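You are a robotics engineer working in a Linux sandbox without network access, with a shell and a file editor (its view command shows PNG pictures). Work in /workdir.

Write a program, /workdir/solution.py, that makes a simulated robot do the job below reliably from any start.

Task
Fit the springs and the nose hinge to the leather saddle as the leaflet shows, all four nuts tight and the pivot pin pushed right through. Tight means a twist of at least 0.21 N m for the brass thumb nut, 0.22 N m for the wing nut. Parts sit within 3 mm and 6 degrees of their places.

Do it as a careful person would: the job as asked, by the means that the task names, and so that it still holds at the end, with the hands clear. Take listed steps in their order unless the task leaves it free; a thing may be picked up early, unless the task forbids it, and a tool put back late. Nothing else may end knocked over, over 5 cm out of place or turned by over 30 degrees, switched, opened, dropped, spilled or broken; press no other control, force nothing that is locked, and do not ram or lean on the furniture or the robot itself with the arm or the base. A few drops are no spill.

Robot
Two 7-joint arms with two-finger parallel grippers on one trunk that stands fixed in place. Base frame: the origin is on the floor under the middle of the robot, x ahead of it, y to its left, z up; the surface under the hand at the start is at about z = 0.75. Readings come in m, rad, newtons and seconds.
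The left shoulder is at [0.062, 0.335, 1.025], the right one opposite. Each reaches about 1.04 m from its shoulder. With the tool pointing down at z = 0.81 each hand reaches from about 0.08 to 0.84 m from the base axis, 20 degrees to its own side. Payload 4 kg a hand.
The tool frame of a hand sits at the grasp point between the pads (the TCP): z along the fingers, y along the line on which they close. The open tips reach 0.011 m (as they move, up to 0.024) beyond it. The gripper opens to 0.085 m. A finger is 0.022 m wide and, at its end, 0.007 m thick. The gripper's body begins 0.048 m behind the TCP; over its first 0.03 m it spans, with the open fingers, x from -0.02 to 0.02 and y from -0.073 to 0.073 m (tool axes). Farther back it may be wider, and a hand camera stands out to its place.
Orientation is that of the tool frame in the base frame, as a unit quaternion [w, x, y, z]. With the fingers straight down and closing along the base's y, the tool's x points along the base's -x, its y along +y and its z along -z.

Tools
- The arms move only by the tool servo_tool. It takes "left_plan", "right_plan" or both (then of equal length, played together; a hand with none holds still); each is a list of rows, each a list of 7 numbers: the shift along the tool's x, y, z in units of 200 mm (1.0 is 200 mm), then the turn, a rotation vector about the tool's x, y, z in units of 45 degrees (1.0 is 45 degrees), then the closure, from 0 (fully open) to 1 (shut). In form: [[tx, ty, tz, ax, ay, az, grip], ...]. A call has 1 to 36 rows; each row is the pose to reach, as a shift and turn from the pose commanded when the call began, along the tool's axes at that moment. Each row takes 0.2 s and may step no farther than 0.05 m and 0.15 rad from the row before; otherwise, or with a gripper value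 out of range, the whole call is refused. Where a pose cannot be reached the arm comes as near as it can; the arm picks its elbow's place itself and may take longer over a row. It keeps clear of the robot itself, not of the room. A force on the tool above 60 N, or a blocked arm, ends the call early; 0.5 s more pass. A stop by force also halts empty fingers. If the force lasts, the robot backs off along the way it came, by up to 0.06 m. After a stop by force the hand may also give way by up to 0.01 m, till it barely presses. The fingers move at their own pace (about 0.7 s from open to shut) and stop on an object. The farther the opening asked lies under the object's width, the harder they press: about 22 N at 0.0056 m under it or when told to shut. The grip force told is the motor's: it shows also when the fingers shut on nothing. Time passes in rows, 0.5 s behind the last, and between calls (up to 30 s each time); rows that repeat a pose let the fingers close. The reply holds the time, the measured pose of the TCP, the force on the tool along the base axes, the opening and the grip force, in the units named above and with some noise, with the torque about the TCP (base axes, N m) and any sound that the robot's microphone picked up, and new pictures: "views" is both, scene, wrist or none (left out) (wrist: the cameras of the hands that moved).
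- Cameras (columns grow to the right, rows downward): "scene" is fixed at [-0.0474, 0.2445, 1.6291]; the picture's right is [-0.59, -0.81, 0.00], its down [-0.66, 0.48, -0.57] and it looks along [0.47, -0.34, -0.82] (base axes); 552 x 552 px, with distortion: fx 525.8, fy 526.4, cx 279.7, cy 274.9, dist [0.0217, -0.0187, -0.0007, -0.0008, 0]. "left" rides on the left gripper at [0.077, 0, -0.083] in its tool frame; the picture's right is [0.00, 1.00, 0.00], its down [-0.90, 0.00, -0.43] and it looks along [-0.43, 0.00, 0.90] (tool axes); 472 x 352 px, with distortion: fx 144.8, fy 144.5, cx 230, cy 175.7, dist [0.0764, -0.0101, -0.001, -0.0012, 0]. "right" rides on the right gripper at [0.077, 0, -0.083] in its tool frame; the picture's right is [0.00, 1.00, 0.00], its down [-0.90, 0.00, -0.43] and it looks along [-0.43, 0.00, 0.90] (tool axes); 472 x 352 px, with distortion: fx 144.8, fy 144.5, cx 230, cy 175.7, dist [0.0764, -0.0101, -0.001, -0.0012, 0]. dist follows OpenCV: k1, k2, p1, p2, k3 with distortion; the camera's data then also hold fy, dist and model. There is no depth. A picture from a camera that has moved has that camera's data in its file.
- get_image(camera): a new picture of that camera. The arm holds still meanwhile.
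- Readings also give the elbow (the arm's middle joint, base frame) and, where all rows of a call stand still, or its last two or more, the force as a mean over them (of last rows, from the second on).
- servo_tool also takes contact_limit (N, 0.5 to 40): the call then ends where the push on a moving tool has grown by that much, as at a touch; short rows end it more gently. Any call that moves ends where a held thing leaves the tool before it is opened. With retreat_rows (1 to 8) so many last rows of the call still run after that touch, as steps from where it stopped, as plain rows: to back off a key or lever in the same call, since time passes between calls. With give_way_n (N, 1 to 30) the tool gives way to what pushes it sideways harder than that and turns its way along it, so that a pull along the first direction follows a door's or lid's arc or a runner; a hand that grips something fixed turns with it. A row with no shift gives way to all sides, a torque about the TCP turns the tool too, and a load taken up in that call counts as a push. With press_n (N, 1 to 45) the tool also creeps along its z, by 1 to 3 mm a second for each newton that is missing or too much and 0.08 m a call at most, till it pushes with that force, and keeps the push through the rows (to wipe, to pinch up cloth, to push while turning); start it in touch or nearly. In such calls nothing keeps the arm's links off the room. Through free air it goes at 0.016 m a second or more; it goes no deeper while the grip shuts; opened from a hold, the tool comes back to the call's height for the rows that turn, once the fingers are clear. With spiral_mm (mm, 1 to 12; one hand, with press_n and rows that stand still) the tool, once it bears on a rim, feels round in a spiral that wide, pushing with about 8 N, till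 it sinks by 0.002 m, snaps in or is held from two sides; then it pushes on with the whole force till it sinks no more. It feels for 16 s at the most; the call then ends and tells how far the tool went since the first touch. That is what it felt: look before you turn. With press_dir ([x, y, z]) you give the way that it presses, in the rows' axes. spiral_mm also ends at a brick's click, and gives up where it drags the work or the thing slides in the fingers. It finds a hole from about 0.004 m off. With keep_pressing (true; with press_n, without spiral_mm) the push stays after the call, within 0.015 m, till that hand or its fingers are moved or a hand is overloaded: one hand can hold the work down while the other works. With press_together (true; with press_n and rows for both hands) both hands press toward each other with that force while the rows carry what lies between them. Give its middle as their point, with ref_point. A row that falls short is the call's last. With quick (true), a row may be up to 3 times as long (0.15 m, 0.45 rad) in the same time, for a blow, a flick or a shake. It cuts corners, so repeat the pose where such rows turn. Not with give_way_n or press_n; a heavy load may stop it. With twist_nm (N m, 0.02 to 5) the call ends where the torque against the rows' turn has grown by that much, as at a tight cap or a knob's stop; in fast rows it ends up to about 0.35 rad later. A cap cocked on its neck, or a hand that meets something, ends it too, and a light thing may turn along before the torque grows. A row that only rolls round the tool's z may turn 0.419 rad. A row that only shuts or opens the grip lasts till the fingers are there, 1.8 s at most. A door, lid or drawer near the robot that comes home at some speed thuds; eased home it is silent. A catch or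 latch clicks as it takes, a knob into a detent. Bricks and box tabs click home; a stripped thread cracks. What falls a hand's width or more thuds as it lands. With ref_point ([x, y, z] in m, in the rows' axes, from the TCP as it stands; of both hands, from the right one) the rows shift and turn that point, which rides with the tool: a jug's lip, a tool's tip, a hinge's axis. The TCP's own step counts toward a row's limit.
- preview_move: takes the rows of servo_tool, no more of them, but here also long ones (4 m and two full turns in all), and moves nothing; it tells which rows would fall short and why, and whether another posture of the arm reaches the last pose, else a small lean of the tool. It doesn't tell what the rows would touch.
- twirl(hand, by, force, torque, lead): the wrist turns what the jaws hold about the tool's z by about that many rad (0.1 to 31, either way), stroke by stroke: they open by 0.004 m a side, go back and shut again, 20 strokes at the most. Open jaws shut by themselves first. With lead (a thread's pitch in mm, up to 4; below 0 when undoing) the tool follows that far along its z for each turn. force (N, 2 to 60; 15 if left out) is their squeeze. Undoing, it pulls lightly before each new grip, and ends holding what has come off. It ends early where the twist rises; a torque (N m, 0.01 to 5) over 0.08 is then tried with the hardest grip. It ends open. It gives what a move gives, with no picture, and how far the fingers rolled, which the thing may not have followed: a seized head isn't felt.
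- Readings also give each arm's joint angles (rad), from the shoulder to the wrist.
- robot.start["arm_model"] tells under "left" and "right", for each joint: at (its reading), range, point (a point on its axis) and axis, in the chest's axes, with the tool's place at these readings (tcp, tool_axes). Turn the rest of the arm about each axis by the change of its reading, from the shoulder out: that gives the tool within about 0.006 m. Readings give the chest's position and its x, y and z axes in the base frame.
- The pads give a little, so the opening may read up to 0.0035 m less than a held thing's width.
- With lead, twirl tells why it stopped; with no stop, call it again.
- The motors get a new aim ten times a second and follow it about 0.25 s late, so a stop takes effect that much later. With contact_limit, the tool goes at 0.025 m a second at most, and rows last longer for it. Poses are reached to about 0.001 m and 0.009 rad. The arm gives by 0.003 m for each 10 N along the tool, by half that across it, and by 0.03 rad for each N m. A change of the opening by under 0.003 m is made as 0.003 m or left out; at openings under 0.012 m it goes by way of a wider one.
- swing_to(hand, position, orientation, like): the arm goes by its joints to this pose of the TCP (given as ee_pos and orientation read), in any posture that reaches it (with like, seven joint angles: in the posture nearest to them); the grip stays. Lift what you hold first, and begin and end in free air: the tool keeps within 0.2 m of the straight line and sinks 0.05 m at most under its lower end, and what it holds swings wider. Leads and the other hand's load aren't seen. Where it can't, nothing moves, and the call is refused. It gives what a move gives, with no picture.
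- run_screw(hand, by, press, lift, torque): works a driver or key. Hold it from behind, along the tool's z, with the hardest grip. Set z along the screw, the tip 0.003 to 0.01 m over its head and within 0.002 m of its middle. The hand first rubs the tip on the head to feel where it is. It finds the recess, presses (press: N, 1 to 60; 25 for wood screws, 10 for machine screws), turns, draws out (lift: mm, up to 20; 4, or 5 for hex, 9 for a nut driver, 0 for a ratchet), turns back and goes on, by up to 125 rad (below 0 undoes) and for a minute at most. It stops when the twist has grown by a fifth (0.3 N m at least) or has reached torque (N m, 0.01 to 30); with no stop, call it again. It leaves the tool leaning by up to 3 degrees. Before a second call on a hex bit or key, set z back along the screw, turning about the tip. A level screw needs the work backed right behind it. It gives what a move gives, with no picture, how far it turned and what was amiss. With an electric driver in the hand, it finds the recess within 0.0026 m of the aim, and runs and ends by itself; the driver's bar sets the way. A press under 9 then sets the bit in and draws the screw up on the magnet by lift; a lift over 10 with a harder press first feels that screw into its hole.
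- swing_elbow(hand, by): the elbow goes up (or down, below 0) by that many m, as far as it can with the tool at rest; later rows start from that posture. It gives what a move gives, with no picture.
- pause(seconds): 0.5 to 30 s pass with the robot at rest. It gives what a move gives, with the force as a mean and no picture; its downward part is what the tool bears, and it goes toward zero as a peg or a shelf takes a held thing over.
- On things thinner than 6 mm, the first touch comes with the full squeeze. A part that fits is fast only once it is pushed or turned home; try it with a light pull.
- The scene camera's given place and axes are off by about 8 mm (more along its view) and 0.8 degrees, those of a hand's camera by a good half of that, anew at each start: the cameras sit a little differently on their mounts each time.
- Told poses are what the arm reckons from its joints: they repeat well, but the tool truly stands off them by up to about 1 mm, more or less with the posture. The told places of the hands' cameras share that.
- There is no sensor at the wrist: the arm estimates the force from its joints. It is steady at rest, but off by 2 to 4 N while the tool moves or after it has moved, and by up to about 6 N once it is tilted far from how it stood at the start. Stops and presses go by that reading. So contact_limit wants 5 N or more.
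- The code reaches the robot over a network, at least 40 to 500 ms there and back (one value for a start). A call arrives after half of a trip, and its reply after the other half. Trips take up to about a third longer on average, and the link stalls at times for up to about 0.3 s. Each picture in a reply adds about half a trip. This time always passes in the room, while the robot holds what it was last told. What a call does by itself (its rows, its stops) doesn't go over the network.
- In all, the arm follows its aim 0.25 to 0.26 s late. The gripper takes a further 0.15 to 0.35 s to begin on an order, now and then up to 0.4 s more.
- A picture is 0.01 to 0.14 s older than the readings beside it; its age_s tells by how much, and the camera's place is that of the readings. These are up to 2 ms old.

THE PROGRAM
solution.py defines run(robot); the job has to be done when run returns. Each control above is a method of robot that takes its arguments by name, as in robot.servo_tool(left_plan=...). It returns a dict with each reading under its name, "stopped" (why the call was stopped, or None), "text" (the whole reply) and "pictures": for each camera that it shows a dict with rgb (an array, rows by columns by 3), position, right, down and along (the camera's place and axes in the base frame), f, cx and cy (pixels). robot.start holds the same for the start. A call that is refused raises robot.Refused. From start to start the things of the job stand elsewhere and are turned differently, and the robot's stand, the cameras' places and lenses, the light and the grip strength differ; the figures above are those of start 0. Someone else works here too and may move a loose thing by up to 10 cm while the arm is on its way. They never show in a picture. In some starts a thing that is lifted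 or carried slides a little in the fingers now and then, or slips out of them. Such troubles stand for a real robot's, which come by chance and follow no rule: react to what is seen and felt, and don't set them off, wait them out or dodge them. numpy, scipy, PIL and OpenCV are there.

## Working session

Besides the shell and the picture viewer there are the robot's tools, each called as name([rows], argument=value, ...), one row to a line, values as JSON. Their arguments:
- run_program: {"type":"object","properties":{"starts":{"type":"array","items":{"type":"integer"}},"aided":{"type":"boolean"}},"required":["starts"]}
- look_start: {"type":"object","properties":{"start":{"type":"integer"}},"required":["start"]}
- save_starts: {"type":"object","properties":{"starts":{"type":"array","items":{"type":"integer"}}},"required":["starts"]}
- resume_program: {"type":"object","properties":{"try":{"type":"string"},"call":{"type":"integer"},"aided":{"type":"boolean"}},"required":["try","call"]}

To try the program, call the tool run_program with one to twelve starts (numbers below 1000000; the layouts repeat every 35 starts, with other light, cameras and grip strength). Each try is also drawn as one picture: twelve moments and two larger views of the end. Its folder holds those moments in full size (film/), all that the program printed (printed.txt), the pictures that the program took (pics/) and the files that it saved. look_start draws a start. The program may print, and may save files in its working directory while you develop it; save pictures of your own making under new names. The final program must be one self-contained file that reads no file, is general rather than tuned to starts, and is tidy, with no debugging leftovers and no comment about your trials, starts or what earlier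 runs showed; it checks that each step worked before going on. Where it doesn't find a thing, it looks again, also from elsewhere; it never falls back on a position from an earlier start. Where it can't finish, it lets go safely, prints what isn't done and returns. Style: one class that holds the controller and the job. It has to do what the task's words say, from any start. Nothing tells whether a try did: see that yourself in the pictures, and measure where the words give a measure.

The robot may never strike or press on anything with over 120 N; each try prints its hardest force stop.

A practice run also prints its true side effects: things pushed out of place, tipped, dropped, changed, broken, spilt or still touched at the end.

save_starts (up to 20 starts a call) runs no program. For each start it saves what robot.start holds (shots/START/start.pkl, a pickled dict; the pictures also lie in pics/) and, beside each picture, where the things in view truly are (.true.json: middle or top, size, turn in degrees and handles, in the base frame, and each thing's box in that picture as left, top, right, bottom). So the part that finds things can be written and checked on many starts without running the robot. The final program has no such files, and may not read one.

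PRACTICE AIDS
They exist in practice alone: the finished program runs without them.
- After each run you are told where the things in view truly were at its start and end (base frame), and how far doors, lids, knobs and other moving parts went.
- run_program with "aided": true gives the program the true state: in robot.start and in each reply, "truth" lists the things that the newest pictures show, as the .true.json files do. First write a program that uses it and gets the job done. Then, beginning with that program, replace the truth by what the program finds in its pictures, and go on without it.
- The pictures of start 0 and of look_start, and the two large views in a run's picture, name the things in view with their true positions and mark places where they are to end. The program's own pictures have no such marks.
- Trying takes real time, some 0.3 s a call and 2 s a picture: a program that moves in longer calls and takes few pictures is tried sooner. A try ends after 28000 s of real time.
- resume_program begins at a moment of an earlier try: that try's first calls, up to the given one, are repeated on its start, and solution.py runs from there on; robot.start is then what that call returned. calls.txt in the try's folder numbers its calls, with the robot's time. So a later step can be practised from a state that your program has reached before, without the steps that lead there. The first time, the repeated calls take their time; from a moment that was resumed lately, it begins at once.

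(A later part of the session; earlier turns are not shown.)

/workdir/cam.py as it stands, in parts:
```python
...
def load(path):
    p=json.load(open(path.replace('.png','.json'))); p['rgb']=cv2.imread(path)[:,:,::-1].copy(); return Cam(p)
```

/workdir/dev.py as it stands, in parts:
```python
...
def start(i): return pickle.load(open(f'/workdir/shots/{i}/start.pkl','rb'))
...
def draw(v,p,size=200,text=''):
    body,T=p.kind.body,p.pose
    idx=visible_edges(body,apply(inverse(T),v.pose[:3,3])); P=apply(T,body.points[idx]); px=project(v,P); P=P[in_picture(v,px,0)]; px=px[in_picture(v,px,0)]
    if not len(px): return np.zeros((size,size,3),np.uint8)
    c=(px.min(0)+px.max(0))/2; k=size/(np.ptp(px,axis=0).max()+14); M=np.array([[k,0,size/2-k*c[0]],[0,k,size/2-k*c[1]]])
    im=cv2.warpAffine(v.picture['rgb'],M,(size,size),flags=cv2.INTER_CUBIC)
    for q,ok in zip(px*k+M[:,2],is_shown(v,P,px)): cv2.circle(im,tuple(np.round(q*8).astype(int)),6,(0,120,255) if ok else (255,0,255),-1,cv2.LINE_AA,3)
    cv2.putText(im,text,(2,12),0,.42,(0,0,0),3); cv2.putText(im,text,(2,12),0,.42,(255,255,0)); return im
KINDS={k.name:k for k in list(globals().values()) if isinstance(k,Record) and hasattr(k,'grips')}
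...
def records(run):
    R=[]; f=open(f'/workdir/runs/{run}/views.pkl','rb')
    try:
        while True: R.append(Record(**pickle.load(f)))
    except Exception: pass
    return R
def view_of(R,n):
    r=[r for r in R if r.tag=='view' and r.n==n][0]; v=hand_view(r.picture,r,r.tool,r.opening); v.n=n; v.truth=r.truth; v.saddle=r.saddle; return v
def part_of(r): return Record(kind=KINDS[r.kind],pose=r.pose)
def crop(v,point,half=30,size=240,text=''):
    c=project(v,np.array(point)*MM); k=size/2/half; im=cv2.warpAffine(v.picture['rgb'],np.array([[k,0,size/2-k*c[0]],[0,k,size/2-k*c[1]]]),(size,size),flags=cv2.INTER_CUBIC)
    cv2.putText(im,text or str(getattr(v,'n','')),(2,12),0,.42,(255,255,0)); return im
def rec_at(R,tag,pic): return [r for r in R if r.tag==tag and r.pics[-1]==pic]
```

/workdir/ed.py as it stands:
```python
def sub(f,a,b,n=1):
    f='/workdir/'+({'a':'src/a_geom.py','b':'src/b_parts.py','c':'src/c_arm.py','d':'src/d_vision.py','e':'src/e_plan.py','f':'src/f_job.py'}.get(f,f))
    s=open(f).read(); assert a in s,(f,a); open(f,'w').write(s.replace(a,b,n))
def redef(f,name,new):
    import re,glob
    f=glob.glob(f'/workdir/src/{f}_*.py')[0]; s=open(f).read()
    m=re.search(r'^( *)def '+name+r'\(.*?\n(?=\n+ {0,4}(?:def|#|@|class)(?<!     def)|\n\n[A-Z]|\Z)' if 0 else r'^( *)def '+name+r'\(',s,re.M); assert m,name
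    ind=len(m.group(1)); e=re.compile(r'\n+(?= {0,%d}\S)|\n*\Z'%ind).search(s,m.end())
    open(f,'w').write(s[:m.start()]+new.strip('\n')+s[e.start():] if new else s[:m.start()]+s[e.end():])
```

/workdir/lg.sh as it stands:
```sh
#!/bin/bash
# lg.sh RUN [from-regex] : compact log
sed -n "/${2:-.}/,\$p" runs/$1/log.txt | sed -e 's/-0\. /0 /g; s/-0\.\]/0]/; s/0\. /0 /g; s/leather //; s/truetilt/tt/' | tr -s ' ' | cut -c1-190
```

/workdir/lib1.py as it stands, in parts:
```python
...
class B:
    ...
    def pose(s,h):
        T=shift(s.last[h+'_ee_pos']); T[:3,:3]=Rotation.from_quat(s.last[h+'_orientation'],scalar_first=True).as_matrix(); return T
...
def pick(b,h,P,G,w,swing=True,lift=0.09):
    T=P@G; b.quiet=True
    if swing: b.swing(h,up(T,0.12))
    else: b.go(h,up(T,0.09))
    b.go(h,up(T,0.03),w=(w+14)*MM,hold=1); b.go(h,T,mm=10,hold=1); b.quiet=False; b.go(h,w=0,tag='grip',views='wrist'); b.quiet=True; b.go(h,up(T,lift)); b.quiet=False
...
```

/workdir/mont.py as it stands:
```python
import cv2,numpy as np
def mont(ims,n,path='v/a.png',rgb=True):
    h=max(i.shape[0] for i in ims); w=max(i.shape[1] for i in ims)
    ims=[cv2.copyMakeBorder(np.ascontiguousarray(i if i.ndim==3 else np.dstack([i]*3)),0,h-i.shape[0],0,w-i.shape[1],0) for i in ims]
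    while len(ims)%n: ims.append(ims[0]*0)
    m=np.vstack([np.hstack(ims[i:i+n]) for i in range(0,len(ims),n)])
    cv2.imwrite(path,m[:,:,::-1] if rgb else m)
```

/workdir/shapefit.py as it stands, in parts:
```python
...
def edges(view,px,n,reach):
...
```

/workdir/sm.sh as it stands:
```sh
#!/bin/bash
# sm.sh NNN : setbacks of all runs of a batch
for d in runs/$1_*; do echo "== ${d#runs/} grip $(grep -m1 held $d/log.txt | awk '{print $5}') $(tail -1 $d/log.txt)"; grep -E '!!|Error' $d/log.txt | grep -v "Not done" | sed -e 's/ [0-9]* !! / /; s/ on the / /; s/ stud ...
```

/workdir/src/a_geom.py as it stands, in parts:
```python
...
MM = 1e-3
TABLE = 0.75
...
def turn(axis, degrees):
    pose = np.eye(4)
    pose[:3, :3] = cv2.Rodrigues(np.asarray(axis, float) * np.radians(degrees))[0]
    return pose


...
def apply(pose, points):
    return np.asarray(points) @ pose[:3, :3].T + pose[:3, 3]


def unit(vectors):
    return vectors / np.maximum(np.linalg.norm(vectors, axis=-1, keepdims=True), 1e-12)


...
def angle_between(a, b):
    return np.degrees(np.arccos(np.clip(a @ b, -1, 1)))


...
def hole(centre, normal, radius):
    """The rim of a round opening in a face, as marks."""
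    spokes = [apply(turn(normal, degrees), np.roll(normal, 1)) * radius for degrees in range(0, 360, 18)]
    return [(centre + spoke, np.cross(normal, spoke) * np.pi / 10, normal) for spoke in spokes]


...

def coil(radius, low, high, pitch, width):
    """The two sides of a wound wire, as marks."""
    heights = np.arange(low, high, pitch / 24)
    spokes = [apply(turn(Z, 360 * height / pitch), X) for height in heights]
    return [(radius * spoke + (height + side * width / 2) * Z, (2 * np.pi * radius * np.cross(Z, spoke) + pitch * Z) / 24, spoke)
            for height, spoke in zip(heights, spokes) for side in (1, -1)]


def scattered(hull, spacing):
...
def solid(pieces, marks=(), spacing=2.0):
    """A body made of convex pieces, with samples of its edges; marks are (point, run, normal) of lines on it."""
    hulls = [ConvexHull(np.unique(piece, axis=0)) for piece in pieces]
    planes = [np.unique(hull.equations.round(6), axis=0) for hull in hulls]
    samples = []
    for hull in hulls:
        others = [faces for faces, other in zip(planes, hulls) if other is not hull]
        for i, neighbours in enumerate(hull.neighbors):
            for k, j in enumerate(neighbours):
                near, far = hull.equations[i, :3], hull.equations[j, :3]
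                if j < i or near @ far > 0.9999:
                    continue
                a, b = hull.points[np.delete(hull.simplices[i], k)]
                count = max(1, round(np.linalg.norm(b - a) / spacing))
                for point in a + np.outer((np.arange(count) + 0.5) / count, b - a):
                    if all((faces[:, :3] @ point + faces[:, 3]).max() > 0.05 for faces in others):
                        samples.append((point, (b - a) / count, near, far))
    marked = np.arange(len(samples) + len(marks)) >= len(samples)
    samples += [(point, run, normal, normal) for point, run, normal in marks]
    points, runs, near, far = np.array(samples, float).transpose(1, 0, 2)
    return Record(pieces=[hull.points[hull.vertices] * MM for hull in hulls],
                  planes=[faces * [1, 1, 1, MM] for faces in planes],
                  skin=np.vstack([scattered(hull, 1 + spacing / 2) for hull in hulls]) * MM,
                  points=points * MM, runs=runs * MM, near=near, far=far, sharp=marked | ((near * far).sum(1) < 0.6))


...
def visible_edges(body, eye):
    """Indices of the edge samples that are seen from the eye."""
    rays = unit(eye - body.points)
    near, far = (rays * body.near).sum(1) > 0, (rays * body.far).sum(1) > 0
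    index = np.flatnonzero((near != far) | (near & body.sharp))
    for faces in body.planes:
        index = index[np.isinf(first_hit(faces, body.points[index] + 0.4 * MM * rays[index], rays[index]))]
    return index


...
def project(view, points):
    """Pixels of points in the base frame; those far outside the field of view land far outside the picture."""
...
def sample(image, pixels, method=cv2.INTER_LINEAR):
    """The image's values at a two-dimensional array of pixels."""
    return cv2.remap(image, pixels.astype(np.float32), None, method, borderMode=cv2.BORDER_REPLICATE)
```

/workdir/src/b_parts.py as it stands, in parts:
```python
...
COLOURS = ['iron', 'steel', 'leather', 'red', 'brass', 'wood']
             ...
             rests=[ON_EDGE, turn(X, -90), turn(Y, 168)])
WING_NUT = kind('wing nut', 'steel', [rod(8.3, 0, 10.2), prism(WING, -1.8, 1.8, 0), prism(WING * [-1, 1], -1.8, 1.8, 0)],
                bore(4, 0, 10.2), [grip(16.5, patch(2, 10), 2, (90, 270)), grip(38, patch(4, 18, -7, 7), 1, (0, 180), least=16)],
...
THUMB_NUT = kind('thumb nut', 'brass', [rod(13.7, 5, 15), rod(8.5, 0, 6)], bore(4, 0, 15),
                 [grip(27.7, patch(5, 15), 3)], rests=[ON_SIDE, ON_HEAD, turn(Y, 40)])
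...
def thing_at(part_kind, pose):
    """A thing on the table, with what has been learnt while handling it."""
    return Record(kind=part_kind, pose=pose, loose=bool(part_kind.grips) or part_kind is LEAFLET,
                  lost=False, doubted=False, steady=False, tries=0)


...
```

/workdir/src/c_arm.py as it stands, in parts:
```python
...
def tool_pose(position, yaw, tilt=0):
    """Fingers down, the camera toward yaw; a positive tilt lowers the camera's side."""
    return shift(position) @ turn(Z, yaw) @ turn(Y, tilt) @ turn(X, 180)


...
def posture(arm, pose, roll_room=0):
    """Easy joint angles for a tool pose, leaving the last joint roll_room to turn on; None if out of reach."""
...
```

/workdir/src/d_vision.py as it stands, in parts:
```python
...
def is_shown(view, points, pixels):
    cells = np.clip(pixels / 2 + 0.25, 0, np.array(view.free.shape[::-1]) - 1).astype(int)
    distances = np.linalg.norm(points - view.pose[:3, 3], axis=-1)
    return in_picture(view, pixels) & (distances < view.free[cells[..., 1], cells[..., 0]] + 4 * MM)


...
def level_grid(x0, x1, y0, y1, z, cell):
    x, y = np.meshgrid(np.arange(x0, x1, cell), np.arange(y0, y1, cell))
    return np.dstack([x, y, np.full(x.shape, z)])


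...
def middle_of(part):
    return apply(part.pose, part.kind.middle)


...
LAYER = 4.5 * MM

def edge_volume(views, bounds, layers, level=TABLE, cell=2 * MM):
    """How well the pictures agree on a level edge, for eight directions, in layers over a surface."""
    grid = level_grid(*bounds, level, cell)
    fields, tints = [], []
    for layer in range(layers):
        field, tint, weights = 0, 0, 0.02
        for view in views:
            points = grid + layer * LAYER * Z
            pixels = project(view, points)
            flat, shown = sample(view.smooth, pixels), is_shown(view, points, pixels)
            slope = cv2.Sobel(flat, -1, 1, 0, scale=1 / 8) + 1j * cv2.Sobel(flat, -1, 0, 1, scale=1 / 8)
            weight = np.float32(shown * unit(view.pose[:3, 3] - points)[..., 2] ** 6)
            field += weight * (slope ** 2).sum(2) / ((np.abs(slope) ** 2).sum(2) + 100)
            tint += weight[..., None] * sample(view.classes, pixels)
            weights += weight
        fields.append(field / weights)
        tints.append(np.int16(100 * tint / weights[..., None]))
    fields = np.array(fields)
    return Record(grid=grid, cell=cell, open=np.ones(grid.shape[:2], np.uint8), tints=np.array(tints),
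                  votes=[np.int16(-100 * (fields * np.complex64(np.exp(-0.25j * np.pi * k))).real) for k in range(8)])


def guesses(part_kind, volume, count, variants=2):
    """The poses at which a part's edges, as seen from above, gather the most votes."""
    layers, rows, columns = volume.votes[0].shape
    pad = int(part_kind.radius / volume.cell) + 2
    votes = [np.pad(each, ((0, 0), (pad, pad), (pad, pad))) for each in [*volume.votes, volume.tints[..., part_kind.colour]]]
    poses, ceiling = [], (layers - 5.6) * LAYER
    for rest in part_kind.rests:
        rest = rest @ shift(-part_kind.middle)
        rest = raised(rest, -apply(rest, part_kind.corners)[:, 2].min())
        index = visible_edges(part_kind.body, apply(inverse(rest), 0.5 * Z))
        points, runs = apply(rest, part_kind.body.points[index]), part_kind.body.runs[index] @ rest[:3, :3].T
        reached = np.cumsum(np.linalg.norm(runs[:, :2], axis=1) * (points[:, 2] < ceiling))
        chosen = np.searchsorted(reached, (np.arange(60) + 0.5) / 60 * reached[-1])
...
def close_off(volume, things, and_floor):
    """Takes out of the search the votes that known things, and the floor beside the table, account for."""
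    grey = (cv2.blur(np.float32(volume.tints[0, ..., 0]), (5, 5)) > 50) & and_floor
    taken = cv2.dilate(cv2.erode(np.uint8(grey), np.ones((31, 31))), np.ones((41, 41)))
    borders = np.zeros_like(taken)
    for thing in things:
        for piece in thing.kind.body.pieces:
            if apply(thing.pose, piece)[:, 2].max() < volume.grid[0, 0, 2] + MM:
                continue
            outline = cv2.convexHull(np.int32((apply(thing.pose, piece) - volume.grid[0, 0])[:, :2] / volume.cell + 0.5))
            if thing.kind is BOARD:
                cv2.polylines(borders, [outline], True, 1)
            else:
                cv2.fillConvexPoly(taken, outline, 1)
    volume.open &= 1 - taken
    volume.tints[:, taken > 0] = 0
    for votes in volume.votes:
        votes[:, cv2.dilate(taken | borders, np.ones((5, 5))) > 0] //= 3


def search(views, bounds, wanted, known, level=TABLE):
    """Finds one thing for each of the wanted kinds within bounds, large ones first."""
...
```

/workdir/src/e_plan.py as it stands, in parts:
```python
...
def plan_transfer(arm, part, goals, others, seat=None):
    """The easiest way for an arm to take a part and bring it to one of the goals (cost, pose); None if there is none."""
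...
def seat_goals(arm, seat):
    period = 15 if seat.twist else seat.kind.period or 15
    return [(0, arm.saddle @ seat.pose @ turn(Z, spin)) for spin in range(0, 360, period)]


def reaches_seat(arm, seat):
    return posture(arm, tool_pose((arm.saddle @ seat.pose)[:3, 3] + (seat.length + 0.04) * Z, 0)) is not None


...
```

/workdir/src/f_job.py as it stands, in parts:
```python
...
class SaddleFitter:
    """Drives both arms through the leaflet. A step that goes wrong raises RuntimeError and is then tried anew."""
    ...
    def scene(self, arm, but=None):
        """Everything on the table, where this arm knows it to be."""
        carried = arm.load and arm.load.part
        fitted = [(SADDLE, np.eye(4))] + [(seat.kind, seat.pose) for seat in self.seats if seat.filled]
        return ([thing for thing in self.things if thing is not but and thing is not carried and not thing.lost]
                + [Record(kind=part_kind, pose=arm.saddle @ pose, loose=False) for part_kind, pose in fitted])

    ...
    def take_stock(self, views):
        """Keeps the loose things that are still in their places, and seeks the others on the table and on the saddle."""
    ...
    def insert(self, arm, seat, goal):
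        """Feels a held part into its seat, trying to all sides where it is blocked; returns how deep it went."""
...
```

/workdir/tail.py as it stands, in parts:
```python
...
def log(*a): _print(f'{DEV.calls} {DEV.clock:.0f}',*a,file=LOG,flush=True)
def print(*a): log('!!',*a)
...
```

```bash
cd /workdir; cat runs/031_start5/printed.txt | tail -3; ls runs/031_start5; for s in 0 1 7; do echo == $s; ./lg.sh 031_start$s 'SEAT 5' | grep -v -E "saddle|push take|Not done|push start_nut" | sed 's/wing nut on the [a-z]* nose stud//; s/wing nut//g' | head -26 | cut -d' ' -f1,3-; done
```

```text
calls.txt
film
film.png
log.txt
pics
printed.txt
solution.py
views.pkl
== 0
186 SEAT 5  real 821
197 pinpoint  0.41 [ 431.8 -373.3 767.1] tilt 89 pic 47
197 plan  right down [ 482.9 -391.5 768.3] 89 tilt 1/1 cost -1 spare 14 fall 0 [-18.1 0 14. ]
204 held 15.6 22.1
211 push put_down short 13.9 calls 2 [0.4 0.4 2.2]
223 pinpoint  0.47 [ 494.7 -402.2 770.5] tilt 0 pic 52
223 plan  right seat tilt 0/0 cost -9 spare 14 fall 0 [0 0 26.9]
230 held 16.7 21.5
234 inhand [ 0.2 -0.8 0 1.6] pic 54
288 stop servo_tool stopped in row 28 (right hand): the torque grew by the amount asked; the commanded pose is now the measured one
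291 wrench True 3 0.63
293 SEAT 6  real 1322
304 pinpoint  0.50 [ 381.7 -413.6 768.3] tilt 91 pic 57
304 plan  right down [ 421.7 -390 768.4] 91 tilt 1/1 cost -3 spare 14 fall 0 [-16.8 0 14. ]
310 !! : the right hand did not get where it was sent.
311 !! While withdrawing: the right hand did not get where it was sent.
321 pinpoint  0.03 [ 389. -389.8 770.1] tilt 48 pic 61
321 !! : the  is no longer where it was.
331 !! : the  is nowhere near its last place.
385 pinpoint  0.08 [ 627.4 -426.6 771.7] tilt 88 pic 81
385 !! : the  is no longer where it was.
395 !! : the  is nowhere near its last place.
659 !! Giving up: the  could not be fitted.
659 END real 2314
== 1
224 SEAT 5  real 798
235 pinpoint  0.53 [ 454.7 -296.1 767.4] tilt 90 pic 53
235 plan  right down [ 424.2 -278.1 760 ] 0 tilt 20/70 cost 46 spare 14 fall 0 [-18.3 0 20.9]
242 held 15.7 40.9
248 !! : it found no way there; nothing moved.
254 push put_down short 7.5 calls 2 [0.3 1.2 1.4]
266 pinpoint  0.05 [ 482. -254.2 757.3] tilt 90 pic 58
266 !! : the  is no longer where it was.
285 pinpoint  0.35 [ 530.3 -236.4 764.4] tilt 142 pic 64
285 plan pivot block right down [ 484.2 -158.1 750 ] 0 tilt 20/70 cost 56 spare 14 fall 0 [-22.7 0 45.6]
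294 held 24.0 41.4
299 !! : it found no way there; nothing moved.
301 inhand [ 0.9 0.6 -0.2 0.8] pic 66
304 push put_down short 7.5 calls 2 [-0.3 0.7 1.1]
316 pinpoint  0.52 [ 529.9 -237.3 764.2] tilt 146 pic 69
316 plan pivot block right down [ 484.2 -158.1 750 ] 0 tilt 30/60 cost 15 spare 14 fall 0 [-14.6 0 48.9]
323 held 24.0 41.3
327 inhand [2.8 0.1 0.2 2. ] pic 71
330 push put_down short 8.2 calls 2 [-0.8 -0.2 1.8]
343 pinpoint  0.43 [ 372.9 -335.7 758.7] tilt 87 pic 74
352 pinpoint  0.43 [ 373.2 -335.4 757.6] tilt 87 pic 77
352 !! : there is no way to take the .
362 pinpoint  0.42 [ 372.9 -335.6 758.9] tilt 85 pic 80
371 pinpoint  0.44 [ 372.9 -335.6 758.3] tilt 86 pic 83
371 !! : there is no way to take the .
381 pinpoint  0.44 [ 373. -335.4 757.4] tilt 87 pic 86
== 7
202 SEAT 5  real 770
213 pinpoint  0.45 [ 621.1 -340.3 770.5] tilt 0 pic 50
213 plan  right seat tilt 0/0 cost -9 spare 14 fall 0 [0 0 26.9]
220 held 16.8 43.8
225 inhand [-0.7 0.4 -0.4 0.1] pic 52
279 stop servo_tool stopped in row 27 (right hand): the torque grew by the amount asked; the commanded pose is now the measured one
281 wrench True 2 0.6
283 SEAT 6  real 1155
294 pinpoint  0.54 [ 441.1 -343.7 758.3] tilt 90 pic 55
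294 plan  right down [ 559.2 -341. 760 ] 0 tilt 20/70 cost 55 spare 14 fall 0 [-19.5 0 21.3]
301 held 38.8 43.4
306 !! : it found no way there; nothing moved.
312 push put_down short 8.1 calls 2 [-0.6 -0.4 -1.2]
324 pinpoint  0.47 [ 453.7 -339.4 757.8] tilt 88 pic 60
324 plan  right down [ 559.2 -341. 760 ] 0 tilt 18/70 cost 54 spare 14 fall 0 [-19.5 0 21.3]
331 held 26.0 44.0
335 !! : it found no way there; nothing moved.
341 push put_down short 7.4 calls 2 [ 1.5 -0.5 -2.2]
353 pinpoint  0.57 [ 455.7 -336. 757.5] tilt 92 pic 65
353 plan  right down [ 461.2 -333.2 758.7] 92 tilt 2/2 cost 7 spare 14 fall 0 [-19.3 0 14. ]
360 held 19.6 44.1
367 push put_down short 10.2 calls 2 [-1.1 -1.7 -0.5]
379 pinpoint  0.44 [ 444.9 -352.3 757.7] tilt 123 pic 70
388 pinpoint  0.43 [ 445. -352.7 758. ] tilt 122 pic 73
388 !! : there is no way to take the .
398 pinpoint  0.43 [ 445.1 -352.6 757.5] tilt 123 pic 76
```

```bash
cd /workdir && ./lg.sh 031_start11 'SEAT 7' | grep -v -E "push take|Not done|push start_nut" | sed 's/pivot block in the clevis//g; s/pivot block//g' | cut -d' ' -f1,3- | awk '/push insert/{s=s" "$5; next} {if(s) print "  ins"s; s=""; print}' | grep -v -E "saddle \[ ?-?0" | head -88
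cat > /tmp/d3.py <<'E'
import sys; sys.path.insert(0,'/workdir')
from dev import *
ims=[]
for run in ('1','7','14','22'):
    R=records('031_start'+run); P=[r for r in R if r.tag=='pinpoint' and r.kind=='wing nut']
    for r in ([rec_at(R,'pinpoint',74)[0]] if run=='1' else P[-1:])+(P[:2] if run=='22' else []):
        ims+=[draw(view_of(R,r.pics[0]),part_of(r),200,run),crop(view_of(R,r.pics[1]),middle_of(part_of(r))*1e3,50,200)]
mont(ims,6)
E
python3 /tmp/d3.py
```

```text
385 SEAT 7  real 1773
399 pinpoint  0.35 [ 669.4 -348.7 772.6] tilt 84 err[-0.6 1.3 -1.4] tt 65 pic 63
399 plan  right seat tilt 34/50 cost 13 spare 14 fall 0 [-12.9 0 51.3]
408 held 24.1 21.7
413 inhand [ 0 -0.7 -2.1 1.5] pic 65
  ins 23.6 23.5 23.7 24.5 25.0 24.4 24.3 22.8 22.6 23.1 23.9 24.3 24.7 25.5 25.6 24.4 24.1 22.6 22.5 22.0 21.9 21.7 22.0 22.7 23.5 24.2 24.7 25.6 25.5 25.7 24.6 24.2 23.9 22.8 22.4 22.3 22.0
568 !! : the  does not go in.
571 !! While withdrawing: it found no way there; nothing moved.
581 pinpoint  0.05 [ 686.3 -340.3 761.9] tilt 90 err[ 96.3 81.7 -11.1] tt 90 pic 68
581 !! : the  is no longer where it was.
585 inhand None pic 69
587 push put_down short -0.1 calls 1 [-0.4 0 0.1]
589 stop servo_tool stopped in row 3 (right hand): the held thing left the tool; the commanded pose is now the measured one
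590 !! While withdrawing: the right hand was stopped on its way.
609 pinpoint  0.56 [ 591.8 -421.4 773.1] tilt 90 err[1.8 0.6 0.1] tt 90 pic 75
609 plan  right seat tilt 20/70 cost 18 spare 14 fall 0 [-14.6 0 45.8]
616 held 24.1 22.4
621 inhand [ 1.7 -0.1 0.9 0.9] pic 77
623 !! : the saddle is not to be seen.
626 inhand [-2.2 0.9 -0.4 1.1] pic 79
629 push put_down short 7.4 calls 2 [ 1.1 -0.6 -1.2]
641 pinpoint  0.60 [ 342.1 -169.2 763.1] tilt 90 err[1.1 0.8 0.1] tt 90 pic 82
641 plan  right seat tilt 20/70 cost 28 spare 14 fall 0 [-14.6 0 45.8]
650 held 24.1 21.4
652 !! : it found no way there; nothing moved.
655 inhand [-1. 1.4 0.8 0.4] pic 84
658 push put_down short 6.8 calls 2 [ 0.4 0.4 -1.8]
670 pinpoint  0.58 [ 342.7 -170.2 763.1] tilt 90 err[1.7 0.8 0.1] tt 90 pic 87
670 plan  right seat tilt 30/60 cost 19 spare 14 fall 0 [-14.6 0 48.9]
679 held 24.1 21.9
683 inhand [ 0.8 -0.6 1.8 1.6] pic 89
  ins 25.4 25.6 25.4 25.6 25.2 25.6 25.4 25.3 25.4 25.5 25.5 25.3 25.1 25.3 25.4 25.2 25.5 25.2 25.4 25.3 25.1 25.2 25.2 25.1 25.2 25.1 25.2 25.2 25.1 25.1 25.1 25.1 25.3 25.3 25.1 25.1 25.2
833 !! : the  does not go in.
838 inhand [-0.9 1.4 -1.7 0.4] pic 90
841 push put_down short 7.6 calls 2 [ 1.5 -0.3 -1.2]
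853 pinpoint  0.56 [ 343.2 -169.4 763.1] tilt 90 err[1.2 0.6 0.1] tt 90 pic 93
853 plan  right seat tilt 30/60 cost 21 spare 14 fall 0 [-14.6 0 48.9]
862 held 24.1 22.1
866 inhand [ 1. -0.4 1.8 2.1] pic 95
  ins 25.7 25.6 25.5 25.6 25.5 25.6 1.5
895 fit is_seated 0.44 [ 2.7 -0.5 -1.4 0.3 6.5 -0.2] pic 96
906 fit is_seated 0.22 [ 1.2 -0.6 -0.5 0.4 -1.6 -0.3] pic 99
906 SEAT 8 pivot pin through the clevis real 3293
915 pinpoint pivot pin 0.42 [ 602. -340.1 778.7] tilt 90 err[ 2. 0.9 -1.3] tt 6 pic 102
915 plan pivot pin right seat tilt 0/15 cost -4 spare 14 fall 0 [18.3 0 61.2]
922 held 16.8 21.7
926 inhand [ 0.2 0.8 -0.4 0.2] pic 104
  ins 2.9
933 fit is_seated 0.35 [ 0.1 -1.4 -1.1 1.9 -3.6 -0.2] pic 105
933 SEAT 9 spring on the right long stud real 3377
944 pinpoint spring 0.20 [645.8 168.6 784. ] tilt 0 err[-0.2 -1.4 0 ] tt 0 pic 108
944 !! spring on the right long stud: the spring is no longer where it was.
954 !! spring on the right long stud: the spring is nowhere near its last place.
963 pinpoint spring 0.21 [725.1 273.6 784. ] tilt 0 err[ 0.1 -1.4 0 ] tt 0 pic 114
963 plan spring left seat tilt 10/10 cost -12 spare 14 fall 0 [-1.4 0 60 ]
970 held 37.3 21.9
974 inhand [-0.2 0.6 -0.6 0.7] pic 116
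  ins 2.4
982 fit is_seated 0.26 [-0.2 -0.3 -3.5 0.1 -0.9 -0.7] pic 117
993 fit is_seated 0.30 [ 0.1 -0.4 -1.5 0.3 0.1 -0.6] pic 120
993 SEAT 10 spring on the left long stud real 3534
1046 pinpoint spring 0.22 [646.7 169. 784. ] tilt 0 err[ 0.7 -1. 0 ] tt 0 pic 137
1046 plan spring left seat tilt 0/0 cost -17 spare 14 fall 0 [ 0 0 60.1]
1053 held 37.6 21.9
1057 inhand [-0.4 0.5 1.4 0.7] pic 139
  ins 0.8
1064 fit is_seated 0.38 [-0.6 0.6 -0.4 -0.3 0.4 0 ] pic 140
1064 SEAT 11 spring cup on the right long stud real 3728
1075 pinpoint spring cup 0.52 [514.7 211.9 767. ] tilt 0 err[ 0.7 -2.1 0 ] tt 0 pic 143
1075 plan spring cup left seat tilt 0/0 cost -18 spare 14 fall 0 [ 0 0 24.4]
1082 held 41.6 21.8
1086 inhand [0.7 0.9 1. 1.1] pic 145
  ins 1.2
1092 fit is_seated 0.34 [0.3 0.2 0.6 1.5 0.8 0.4] pic 146
1092 SEAT 12 spring cup on the left long stud real 3795
1103 pinpoint spring cup 0.40 [518.4 410.6 757. ] tilt 0 err[ 1.4 -1.4 0 ] tt 0 pic 149
1103 plan spring cup left seat tilt 0/0 cost -18 spare 14 fall 0 [ 0 0 24.4]
1110 held 41.9 21.7
1114 inhand [-1.3 1.3 0.2 1.3] pic 151
  ins 2.0
1120 fit is_seated 0.34 [ 0.3 -0.5 0.3 0.5 0.7 -0.1] pic 152
1120 SEAT 13 washer on the right long stud real 3870
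1131 pinpoint washer 0.57 [400.7 185.2 769.3] tilt 0 err[ 0.7 -1.8 -0.7] tt 0 pic 155
1131 plan washer left seat tilt 0/0 cost -17 spare 14 fall 8 [ 0 0 18.3]
1138 held 26.1 21.6
1142 inhand [-0.9 0.7 0.2 0.1] pic 157
  ins 0.1
1147 fit is_seated 0.29 [ 0.7 -0.8 0.2 -1.5 4. -0.1] pic 158
```

View /workdir/v/a.png

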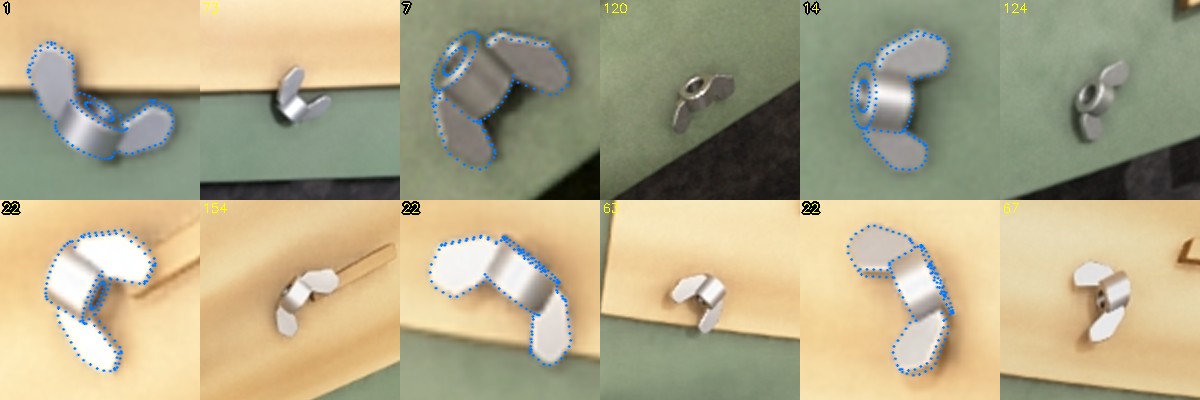

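```bash
cd /workdir && cat > /tmp/d5.py <<'E'
import sys,re; sys.path.insert(0,'/workdir')
from dev import *
for d in sorted(glob.glob('runs/'+sys.argv[1])):
    run=os.path.basename(d); L=open(d+'/log.txt').read().split('\n')
    if len(L)<5: continue
    R=records(run)
    for i,l in enumerate(L):
        if 'plan wing nut' in l and ' down ' in l:
            c=int(l.split()[0]); P=[r for r in R if r.tag=='pinpoint' and r.kind=='wing nut']; r=[r for r in P if r.call<=c][-1]; nx=[r for r in P if r.call>c][:1]
            out=[re.sub(r'.*(held \S+|short \S+).*',r'\1',x)[-24:] for x in itertools.takewhile(lambda x:'pinpoint' not in x,L[i+1:]) if 'saddle' not in x and 'inhand' not in x]
            print(run[9:],c,f'pitch {angle_between(r.pose[:3,2],Z):.0f} roll {np.degrees(np.arcsin(r.pose[2,1])):.0f}',re.search(r'tilt \S+',l)[0],out,[f'-> {angle_between(n.pose[:3,2],Z):.0f} sc {n.score:.2f} d {np.linalg.norm(n.pose[:2,3]-n.guess[:2,3])*1e3:.0f}' for n in nx])
E
python3 /tmp/d5.py '03[01]*'; ./lg.sh 031_start11 'SEAT 15' | grep -v -E "push take|saddle" | cut -d' ' -f1,3- | head -16; sed -n 304,311p runs/031_start0/calls.txt | tr '\n' ';'
```

```text
2 347 pitch 91 roll 18 tilt 31/60 ['1 -0.4  0.1 -0. ] pic 70', 'nut seems to have moved.'] ['-> 91 sc 0.49 d 0']
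2 361 pitch 91 roll 18 tilt 31/60 ['5 -0.5  0.2 -0. ] pic 74', 'short -0.6', 'held thing', ' was stopped on its way.', 'pped out of the fingers.', 'ere near its last place.'] ['-> 0 sc 0.19 d 0']
2 676 pitch 18 roll 7 tilt 9/10 [' -0.2  0.1  0.5] pic 171', 'nut seems to have moved.', 'tud could not be fitted.', 't on the left long stud.', '682 1646 END real 2061', ''] []
0 197 pitch 89 roll 21 tilt 1/1 ['short -0.1', 'held 15.6', 'short 13.9'] ['-> 0 sc 0.47 d 16']
0 304 pitch 91 roll -18 tilt 1/1 ['short -0.3', 't get where it was sent.', 't get where it was sent.'] ['-> 48 sc 0.03 d 29']
1 235 pitch 90 roll -19 tilt 20/70 ['short -0.4', 'held 15.7', 'ay there; nothing moved.', 'short 7.5'] ['-> 90 sc 0.05 d 19']
14 203 pitch 0 roll 0 tilt 10/10 ['short -0.1', 'held 38.5', 'short 8.1'] ['-> 0 sc 0.41 d 1']
14 310 pitch 90 roll -0 tilt 20/70 ['short 0.2', 'held 38.8', 'ay there; nothing moved.', 'short 8.3'] ['-> 89 sc 0.47 d 2']
14 337 pitch 89 roll -17 tilt 39/50 ['short -0.2', 'roperly on the wing nut.'] ['-> 90 sc 0.04 d 27']
14 374 pitch 91 roll 19 tilt 1/1 ['short -0.3', 'held 19.6', 'short 9.9'] ['-> 126 sc 0.38 d 19']
22 257 pitch 88 roll -18 tilt 48/40 ['short -0.0', 'roperly on the wing nut.'] ['-> 89 sc 0.49 d 25']
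22 281 pitch 89 roll 18 tilt 49/40 ['short 0.1', 'held thing', 'roperly on the wing nut.'] ['-> 89 sc 0.52 d 15']
22 302 pitch 89 roll 19 tilt 49/40 ['short -0.2', 'held thing', 'roperly on the wing nut.'] ['-> 91 sc 0.55 d 19']
22 326 pitch 91 roll 19 tilt 0/0 ['short -0.1', 'held 38.4', 'short 8.0'] ['-> 0 sc 0.46 d 1']
7 294 pitch 90 roll -0 tilt 20/70 ['short -0.4', 'held 38.8', 'ay there; nothing moved.', 'short 8.1'] ['-> 88 sc 0.47 d 1']
7 324 pitch 88 roll 17 tilt 18/70 ['short 0.2', 'held 26.0', 'ay there; nothing moved.', 'short 7.4'] ['-> 92 sc 0.57 d 4']
7 353 pitch 92 roll 18 tilt 2/2 ['short -0.2', 'held 19.6', 'short 10.2'] ['-> 123 sc 0.44 d 20']
1174 SEAT 15 cross bar on the long studs real 4011
1185 pinpoint cross bar 0.43 [ 374.2 -417. 778.9] tilt 5 err[ 2.2 1. -0.1] tt 5 pic 167
1185 plan cross bar right seat tilt 5/0 cost -12 spare 14 fall 0 [0 0 32.4]
1192 held 7.9 21.7
1196 inhand [-0.2 1. -0.5 1.2] pic 169
1199 push insert short 2.9 calls 2 [ 0.3 -0.3 -2.5]
1202 fit is_seated 0.40 [-0.3 0.3 0.7 -0.3 -0.1 0.2] pic 170
1202 SEAT 16 thumb nut on the right long stud real 4126
1213 pinpoint thumb nut 0.44 [531.4 270.4 767.5] tilt 0 err[ 1.4 -1.6 0.5] tt 0 pic 173
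1213 plan thumb nut left down [538.2 266.2 760 ] 0 tilt 0/0 cost -15 spare 14 fall 0 [ 0 0 27.8]
1220 held 28.1 22.0
1222 inhand [-0.6 1.1 1.7 2.9] pic 175
1225 push put_down short 6.7 calls 2 [-0.1 -0.7 0.1]
1236 pinpoint thumb nut 0.49 [539.6 265.4 767.5] tilt 0 err[ 0.6 -1.6 0.5] tt 0 pic 178
1236 plan thumb nut left down [538.2 266.2 760 ] 0 tilt 0/0 cost -15 spare 14 fall 0 [ 0 0 27.8]
1243 held 28.1 22.0
304 762.5 s get_image;305 774.8 s swing_to;306 776.5 s servo_tool;307 778.1 s servo_tool;308 778.5 s get_image;309 783.2 s servo_tool;310 785.2 s servo_tool;311 786.6 s servo_tool;
```

```bash
cd /workdir
cat >> dev.py <<'E'
def fitter(run,k):
    "offline controller in the state before seat k"
    s=start(int(run.split('start')[1])%35); F=SaddleFitter(Record(start=s,Refused=KeyError)); st=pickle.load(open(f'/workdir/runs/{run}/state{k}.pkl','rb')); R=records(run)
    F.outline=st['outline']; F.things=[thing_at(KINDS[n],p) for n,p in st['things']]
    for a,d in zip(F.arms,st['arms']): vars(a).update(d); a.view=view_of(R,[r.n for r in R if r.tag=='view' and r.side==a.side][0])
    for x in F.seats[:k]: x.filled=x.done=True
    return F,R
def say(p): return 'None' if not p else f"{p.arm.side} {'seat' if p.seat else 'down%.0f'%angle_between(p.goal[:3,2],Z)} w{p.hold.width*1e3:.0f} tilt {angle_between(p.pick[:3,2],-Z):.0f}/{angle_between((p.goal@p.grasp)[:3,2],-Z):.0f} side {np.degrees(np.arcsin(p.pick[2,1])):.0f} c{p.cost:.0f} sp{p.spare*1e3:.0f}"
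E
cat > /tmp/d6.py <<'E'
import sys; sys.path.insert(0,'/workdir')
from dev import *
F,R=fitter('031_start11',16); st=F.seats[16]; part=[t for t in F.things if t.kind is THUMB_NUT][0]
for a in F.arms:
    print(a.side,reaches_seat(a,st),say(plan_transfer(a,part,seat_goals(a,st),F.scene(a,part),st)),[posture(a,tool_pose((a.saddle@st.pose)[:3,3]+h*Z,0)) is not None for h in (.03,.04,.05,.06,.07)])
ims=[]
for n in (108,114): r=rec_at(R,'pinpoint',n)[0]; ims+=[draw(view_of(R,k),part_of(r),240) for k in r.pics[1:]]
r=rec_at(R,'pinpoint',63)[0]; ims+=[draw(view_of(R,63),part_of(r),240)]
for n in (65,89,95): r=rec_at(R,'inhand',n)[0]; ims.append(draw(view_of(R,n),part_of(r),240))
ims+=[cv2.resize(view_of(R,n).picture['rgb'][:,60:412],(240,240)) for n in (89,95)]
mont(ims,5)
E
python3 /tmp/d6.py; grep saddle runs/031_start11/log.txt | tr -s ' ' | cut -d' ' -f1,4- | tr '\n' ';'
cat > solution.py <<'E'
def run(robot):
    s=robot.start; print(s['right_joint angles'],s['right_ee_pos'],s['right_orientation'],s['right_elbow'])
    r=robot.servo_tool(right_plan=[[0,0,0,0,0,0,1]]); print([l for l in r['text'].split('\n') if not l.startswith(('left','chest'))])
E
(for i in $(seq 1 40); do ps aux --sort=-rss | head -3 | tail -2 | awk '{print $3,$6,$11,$12,$13}'; sleep 20; done > /tmp/ps.log &) 
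```

```text
left True None [True, True, True, False, False]
right True None [True, True, True, True, True]
65 [0.1 0.3 0. ];92 [-0. 0. -0.];121 [-0. -0.6 0. ];170 [-0.2 0.4 -0. ];208 [ 0.1 -0.8 0. ];238 [ 0.7 0.5 -0.1];322 [-1. 0.4 -0.3];413 [ 0.9 -2.3 -0.5];623 pivot block in the clevis: the saddle is not to be seen.;683 [-0.3 -0.3 0.1];866 [ 0. -0.3 0. ];926 [-0.2 2.8 0.3];974 [-0.4 0.6 -0. ];996 [ 0.1 -0.1 0. ];1018 [-0.1 -0.3 -0. ];1057 [ 0.4 -0.1 -0. ];1086 [-0.3 0.3 -0. ];1114 [ 0. -0.3 0. ];1142 [-0.4 0.2 -0. ];1169 [ 0.6 -0.3 0.1];1196 [-0. 0.4 -0. ];
```

View /workdir/v/a.png

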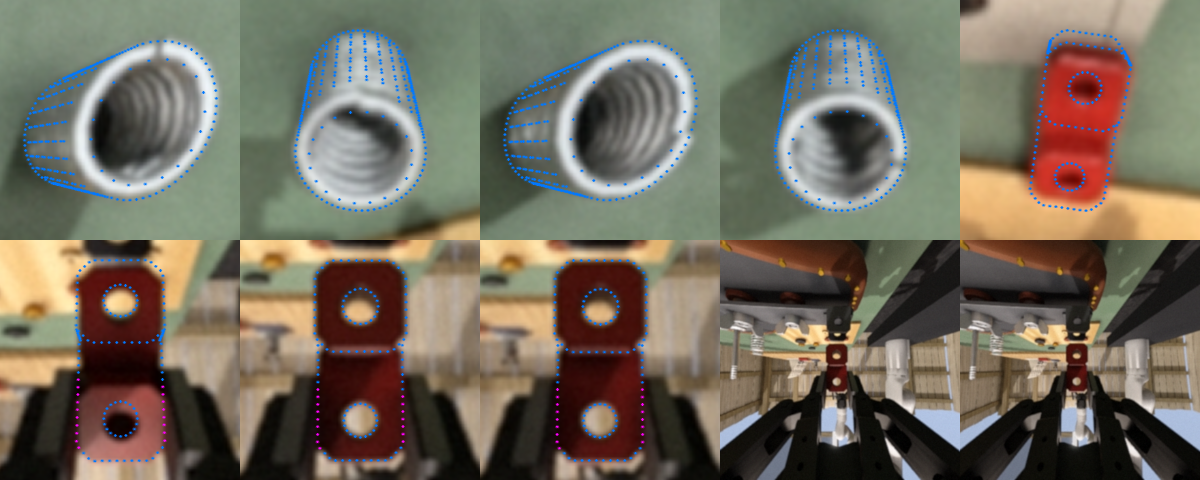

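resume_program(try="031_start0", call=309, aided=true)

```text
start 0: the program ran to its end; ended at 785 s after 1 calls; force stops 0; side effects: seat wing0 is still touched; picture: runs/032_start0/film.png
truly, at the start (base frame, m): coil spring middle [0.655, 0.037, 0.769], turned -90.0 degrees; spring cup middle [0.761, 0.066, 0.757], turned -172.0 degrees; thick leather washer middle [0.44, 0.12, 0.77], turned -90.0 degrees; coil spring middle [0.565, 0.114, 0.794], turned 123.0 degrees; spring cup middle [0.299, 0.14, 0.757], turned 141.0 degrees; thick leather washer middle [0.44, 0.055, 0.77], turned -90.0 degrees; spring cross bar middle [0.473, -0.56, 0.783], turned -11.0 degrees; thick leather washer middle [0.375, 0.12, 0.77], turned -90.0 degrees; hinge spacer middle [0.511, 0.128, 0.765], turned 155.0 degrees; thick leather washer middle [0.375, 0.055, 0.77], turned -90.0 degrees; hinge spacer middle [0.726, 0.149, 0.755], turned 16.0 degrees; nose hinge middle [0.493, -0.477, 0.782], turned -86.0 degrees; pivot block middle [0.622, -0.35, 0.787], turned -1.0 degrees; pivot pin middle [0.623, -0.413, 0.78], turned -86.0 degrees; brass thumb nut middle [0.575, 0.197, 0.767], turned -90.0 degrees; brass thumb nut middle [0.507, 0.197, 0.767], turned -90.0 degrees
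truly, at the end (base frame, m): coil spring middle [0.655, 0.037, 0.769], turned -90.0 degrees; spring cup middle [0.761, 0.066, 0.757], turned -172.0 degrees; thick leather washer middle [0.44, 0.12, 0.77], turned -90.0 degrees; coil spring middle [0.565, 0.114, 0.794], turned 123.0 degrees; spring cup middle [0.299, 0.14, 0.757], turned 141.0 degrees; thick leather washer middle [0.476, -0.169, 0.799], turned 30.0 degrees; spring cross bar middle [0.475, -0.565, 0.783], turned -10.0 degrees; thick leather washer middle [0.375, 0.12, 0.77], turned -90.0 degrees; hinge spacer middle [0.476, -0.169, 0.807], turned 35.0 degrees; thick leather washer middle [0.42, -0.169, 0.799], turned -108.0 degrees; hinge spacer middle [0.421, -0.169, 0.807], turned 49.0 degrees; nose hinge middle [0.421, -0.169, 0.827], turned -92.0 degrees; pivot block middle [0.621, -0.352, 0.787], turned 0.0 degrees; pivot pin middle [0.623, -0.415, 0.78], turned -85.0 degrees; brass thumb nut middle [0.575, 0.197, 0.767], turned -90.0 degrees; brass thumb nut middle [0.507, 0.197, 0.767], turned -90.0 degrees
[-0.298, 0.534, -0.038, 2.238, 0.04, 0.365, -2.665] [0.3778, -0.4147, 0.7847] [0.003, -0.124, 0.992, 0.001] [0.263, -0.398, 1.387]
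['clock: 785.1', 'right_ee_pos: [0.3812, -0.4179, 0.7915]', 'right_orientation: [0.009, -0.123, 0.992, -0.005]', 'right_contact_force: [1.4, -3.1, 15.7]', 'right_mean force: [0.84, -2.57, 12.03]', 'right_moment: [-0.43, -0.01, 0.02]', 'right_grip_width: 0.0167', 'right_gripper_force: 21.6', 'right_joint angles: [-0.291, 0.515, -0.03, 2.234, 0.045, 0.372, -2.672]', 'right_elbow: [0.2569, -0.394, 1.3909]', "right joints allow a turn about the tool's z of: [1.745, -6.283]"]
```

```bash
cd /workdir && sort -k2 -n -r /tmp/ps.log | head -2; python3 - <<'E'
from ed import *
# marks that need a frontal view
sub('a',"return [(centre + spoke, np.cross(normal, spoke) * np.pi / 10, normal) for spoke in spokes]","return [(centre + spoke, np.cross(normal, spoke) * np.pi / 10, normal, 0) for spoke in spokes]")
redef('a','coil','''
def coil(radius, low, high, pitch, width):
    """The two sides of a wound wire, as marks that show only from the front."""
    heights = np.arange(low, high, pitch / 24)
    spokes = [apply(turn(Z, 360 * height / pitch), X) for height in heights]
    return [(radius * spoke + (height + side * width / 2) * Z, (2 * np.pi * radius * np.cross(Z, spoke) + pitch * Z) / 24,
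             spoke, 0.7) for height, spoke in zip(heights, spokes) for side in (1, -1)]
''')
sub('a','''    """A body made of convex pieces, with samples of its edges; marks are (point, run, normal) of lines on it."""''','''    """A body made of convex pieces, with samples of its edges.

    Marks are samples of lines on its faces: a point, a run, a normal and how squarely that has to face the eye.
    """''')
sub('a','''    samples += [(point, run, normal, normal) for point, run, normal in marks]''','''    facing = np.r_[np.zeros(len(samples)), [mark[3] for mark in marks]]
    samples += [(point, run, normal, normal) for point, run, normal, _ in marks]''')
sub('a',"points=points * MM, runs=runs * MM, near=near, far=far, sharp=marked","points=points * MM, runs=runs * MM, near=near, far=far, facing=facing,\n                  sharp=marked")
sub('a',"(rays * body.near).sum(1) > 0, (rays * body.far).sum(1) > 0","(rays * body.near).sum(1) > body.facing, (rays * body.far).sum(1) > body.facing")
# memory
redef('d','edge_volume','''
def edge_volume(views, bounds, layers, level=TABLE, cell=2 * MM):
    """How well the pictures agree on a level edge, for eight directions, and on each colour, in layers over a surface."""
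    grid = level_grid(*bounds, level, cell)
    votes = np.zeros((8 + len(COLOURS), layers, *grid.shape[:2]), np.int8)
    for layer in range(layers):
        field, tint, weights = 0, 0, 0.02
        for view in views:
            points = grid + layer * LAYER * Z
            pixels = project(view, points)
            flat, shown = sample(view.smooth, pixels), is_shown(view, points, pixels)
            slope = cv2.Sobel(flat, -1, 1, 0, scale=1 / 8) + 1j * cv2.Sobel(flat, -1, 0, 1, scale=1 / 8)
            weight = np.float32(shown * unit(view.pose[:3, 3] - points)[..., 2] ** 6)
            field += weight * (slope ** 2).sum(2) / ((np.abs(slope) ** 2).sum(2) + 100)
            tint += weight[..., None] * sample(view.classes, pixels)
            weights += weight
        votes[:8, layer] = [-100 * (field * np.exp(-0.25j * np.pi * k)).real / weights for k in range(8)]
        votes[8:, layer] = 100 * tint.transpose(2, 0, 1) / weights
    return Record(grid=grid, cell=cell, open=np.ones(grid.shape[:2], np.uint8), votes=votes[:8], tints=votes[8:])
''')
sub('d',"volume.tints[..., part_kind.colour]","volume.tints[part_kind.colour]")
sub('d',"volume.tints[0, ..., 0]","volume.tints[0, 0]")
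sub('d',"volume.tints[:, taken > 0] = 0","volume.tints[:, :, taken > 0] = 0")
E
cat > /tmp/d7.py <<'E'
import sys,cProfile,pstats,resource; sys.path.insert(0,'/workdir')
from dev import *
F,R=fitter('031_start7',0); vs=[view_of(R,n) for n in range(1,15)]
for v in vs: v.pose=v.told@[a for a in F.arms if a.side==v.side][0].mount
F.things=[]; pr=cProfile.Profile(); pr.enable(); F.take_stock(vs); pr.disable(); print(len(F.things),resource.getrusage(0).ru_maxrss>>10,'MB')
pstats.Stats(pr).sort_stats('tottime').print_stats(7)
E
python3 /tmp/d7.py | grep -v '^$' | cut -c1-130
```

```text
22 503 MB
         5033429 function calls (5033417 primitive calls) in 57.971 seconds
   Ordered by: internal time
   List reduced from 223 to 7 due to restriction <7>
   ncalls  tottime  percall  cumtime  percall filename:lineno(function)
       12   17.831    1.486   20.073    1.673 /workdir/src/d_vision.py:278(guesses)
   115895   13.535    0.000   13.535    0.000 {method 'reduce' of 'numpy.ufunc' objects}
        3    5.408    1.803   29.757    9.919 /workdir/src/d_vision.py:258(edge_volume)
    16471    4.521    0.000    5.039    0.000 /workdir/src/a_geom.py:173(project)
    19439    3.206    0.000    3.206    0.000 {remap}
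    16471    1.797    0.000    8.648    0.001 /workdir/src/d_vision.py:52(is_shown)
```

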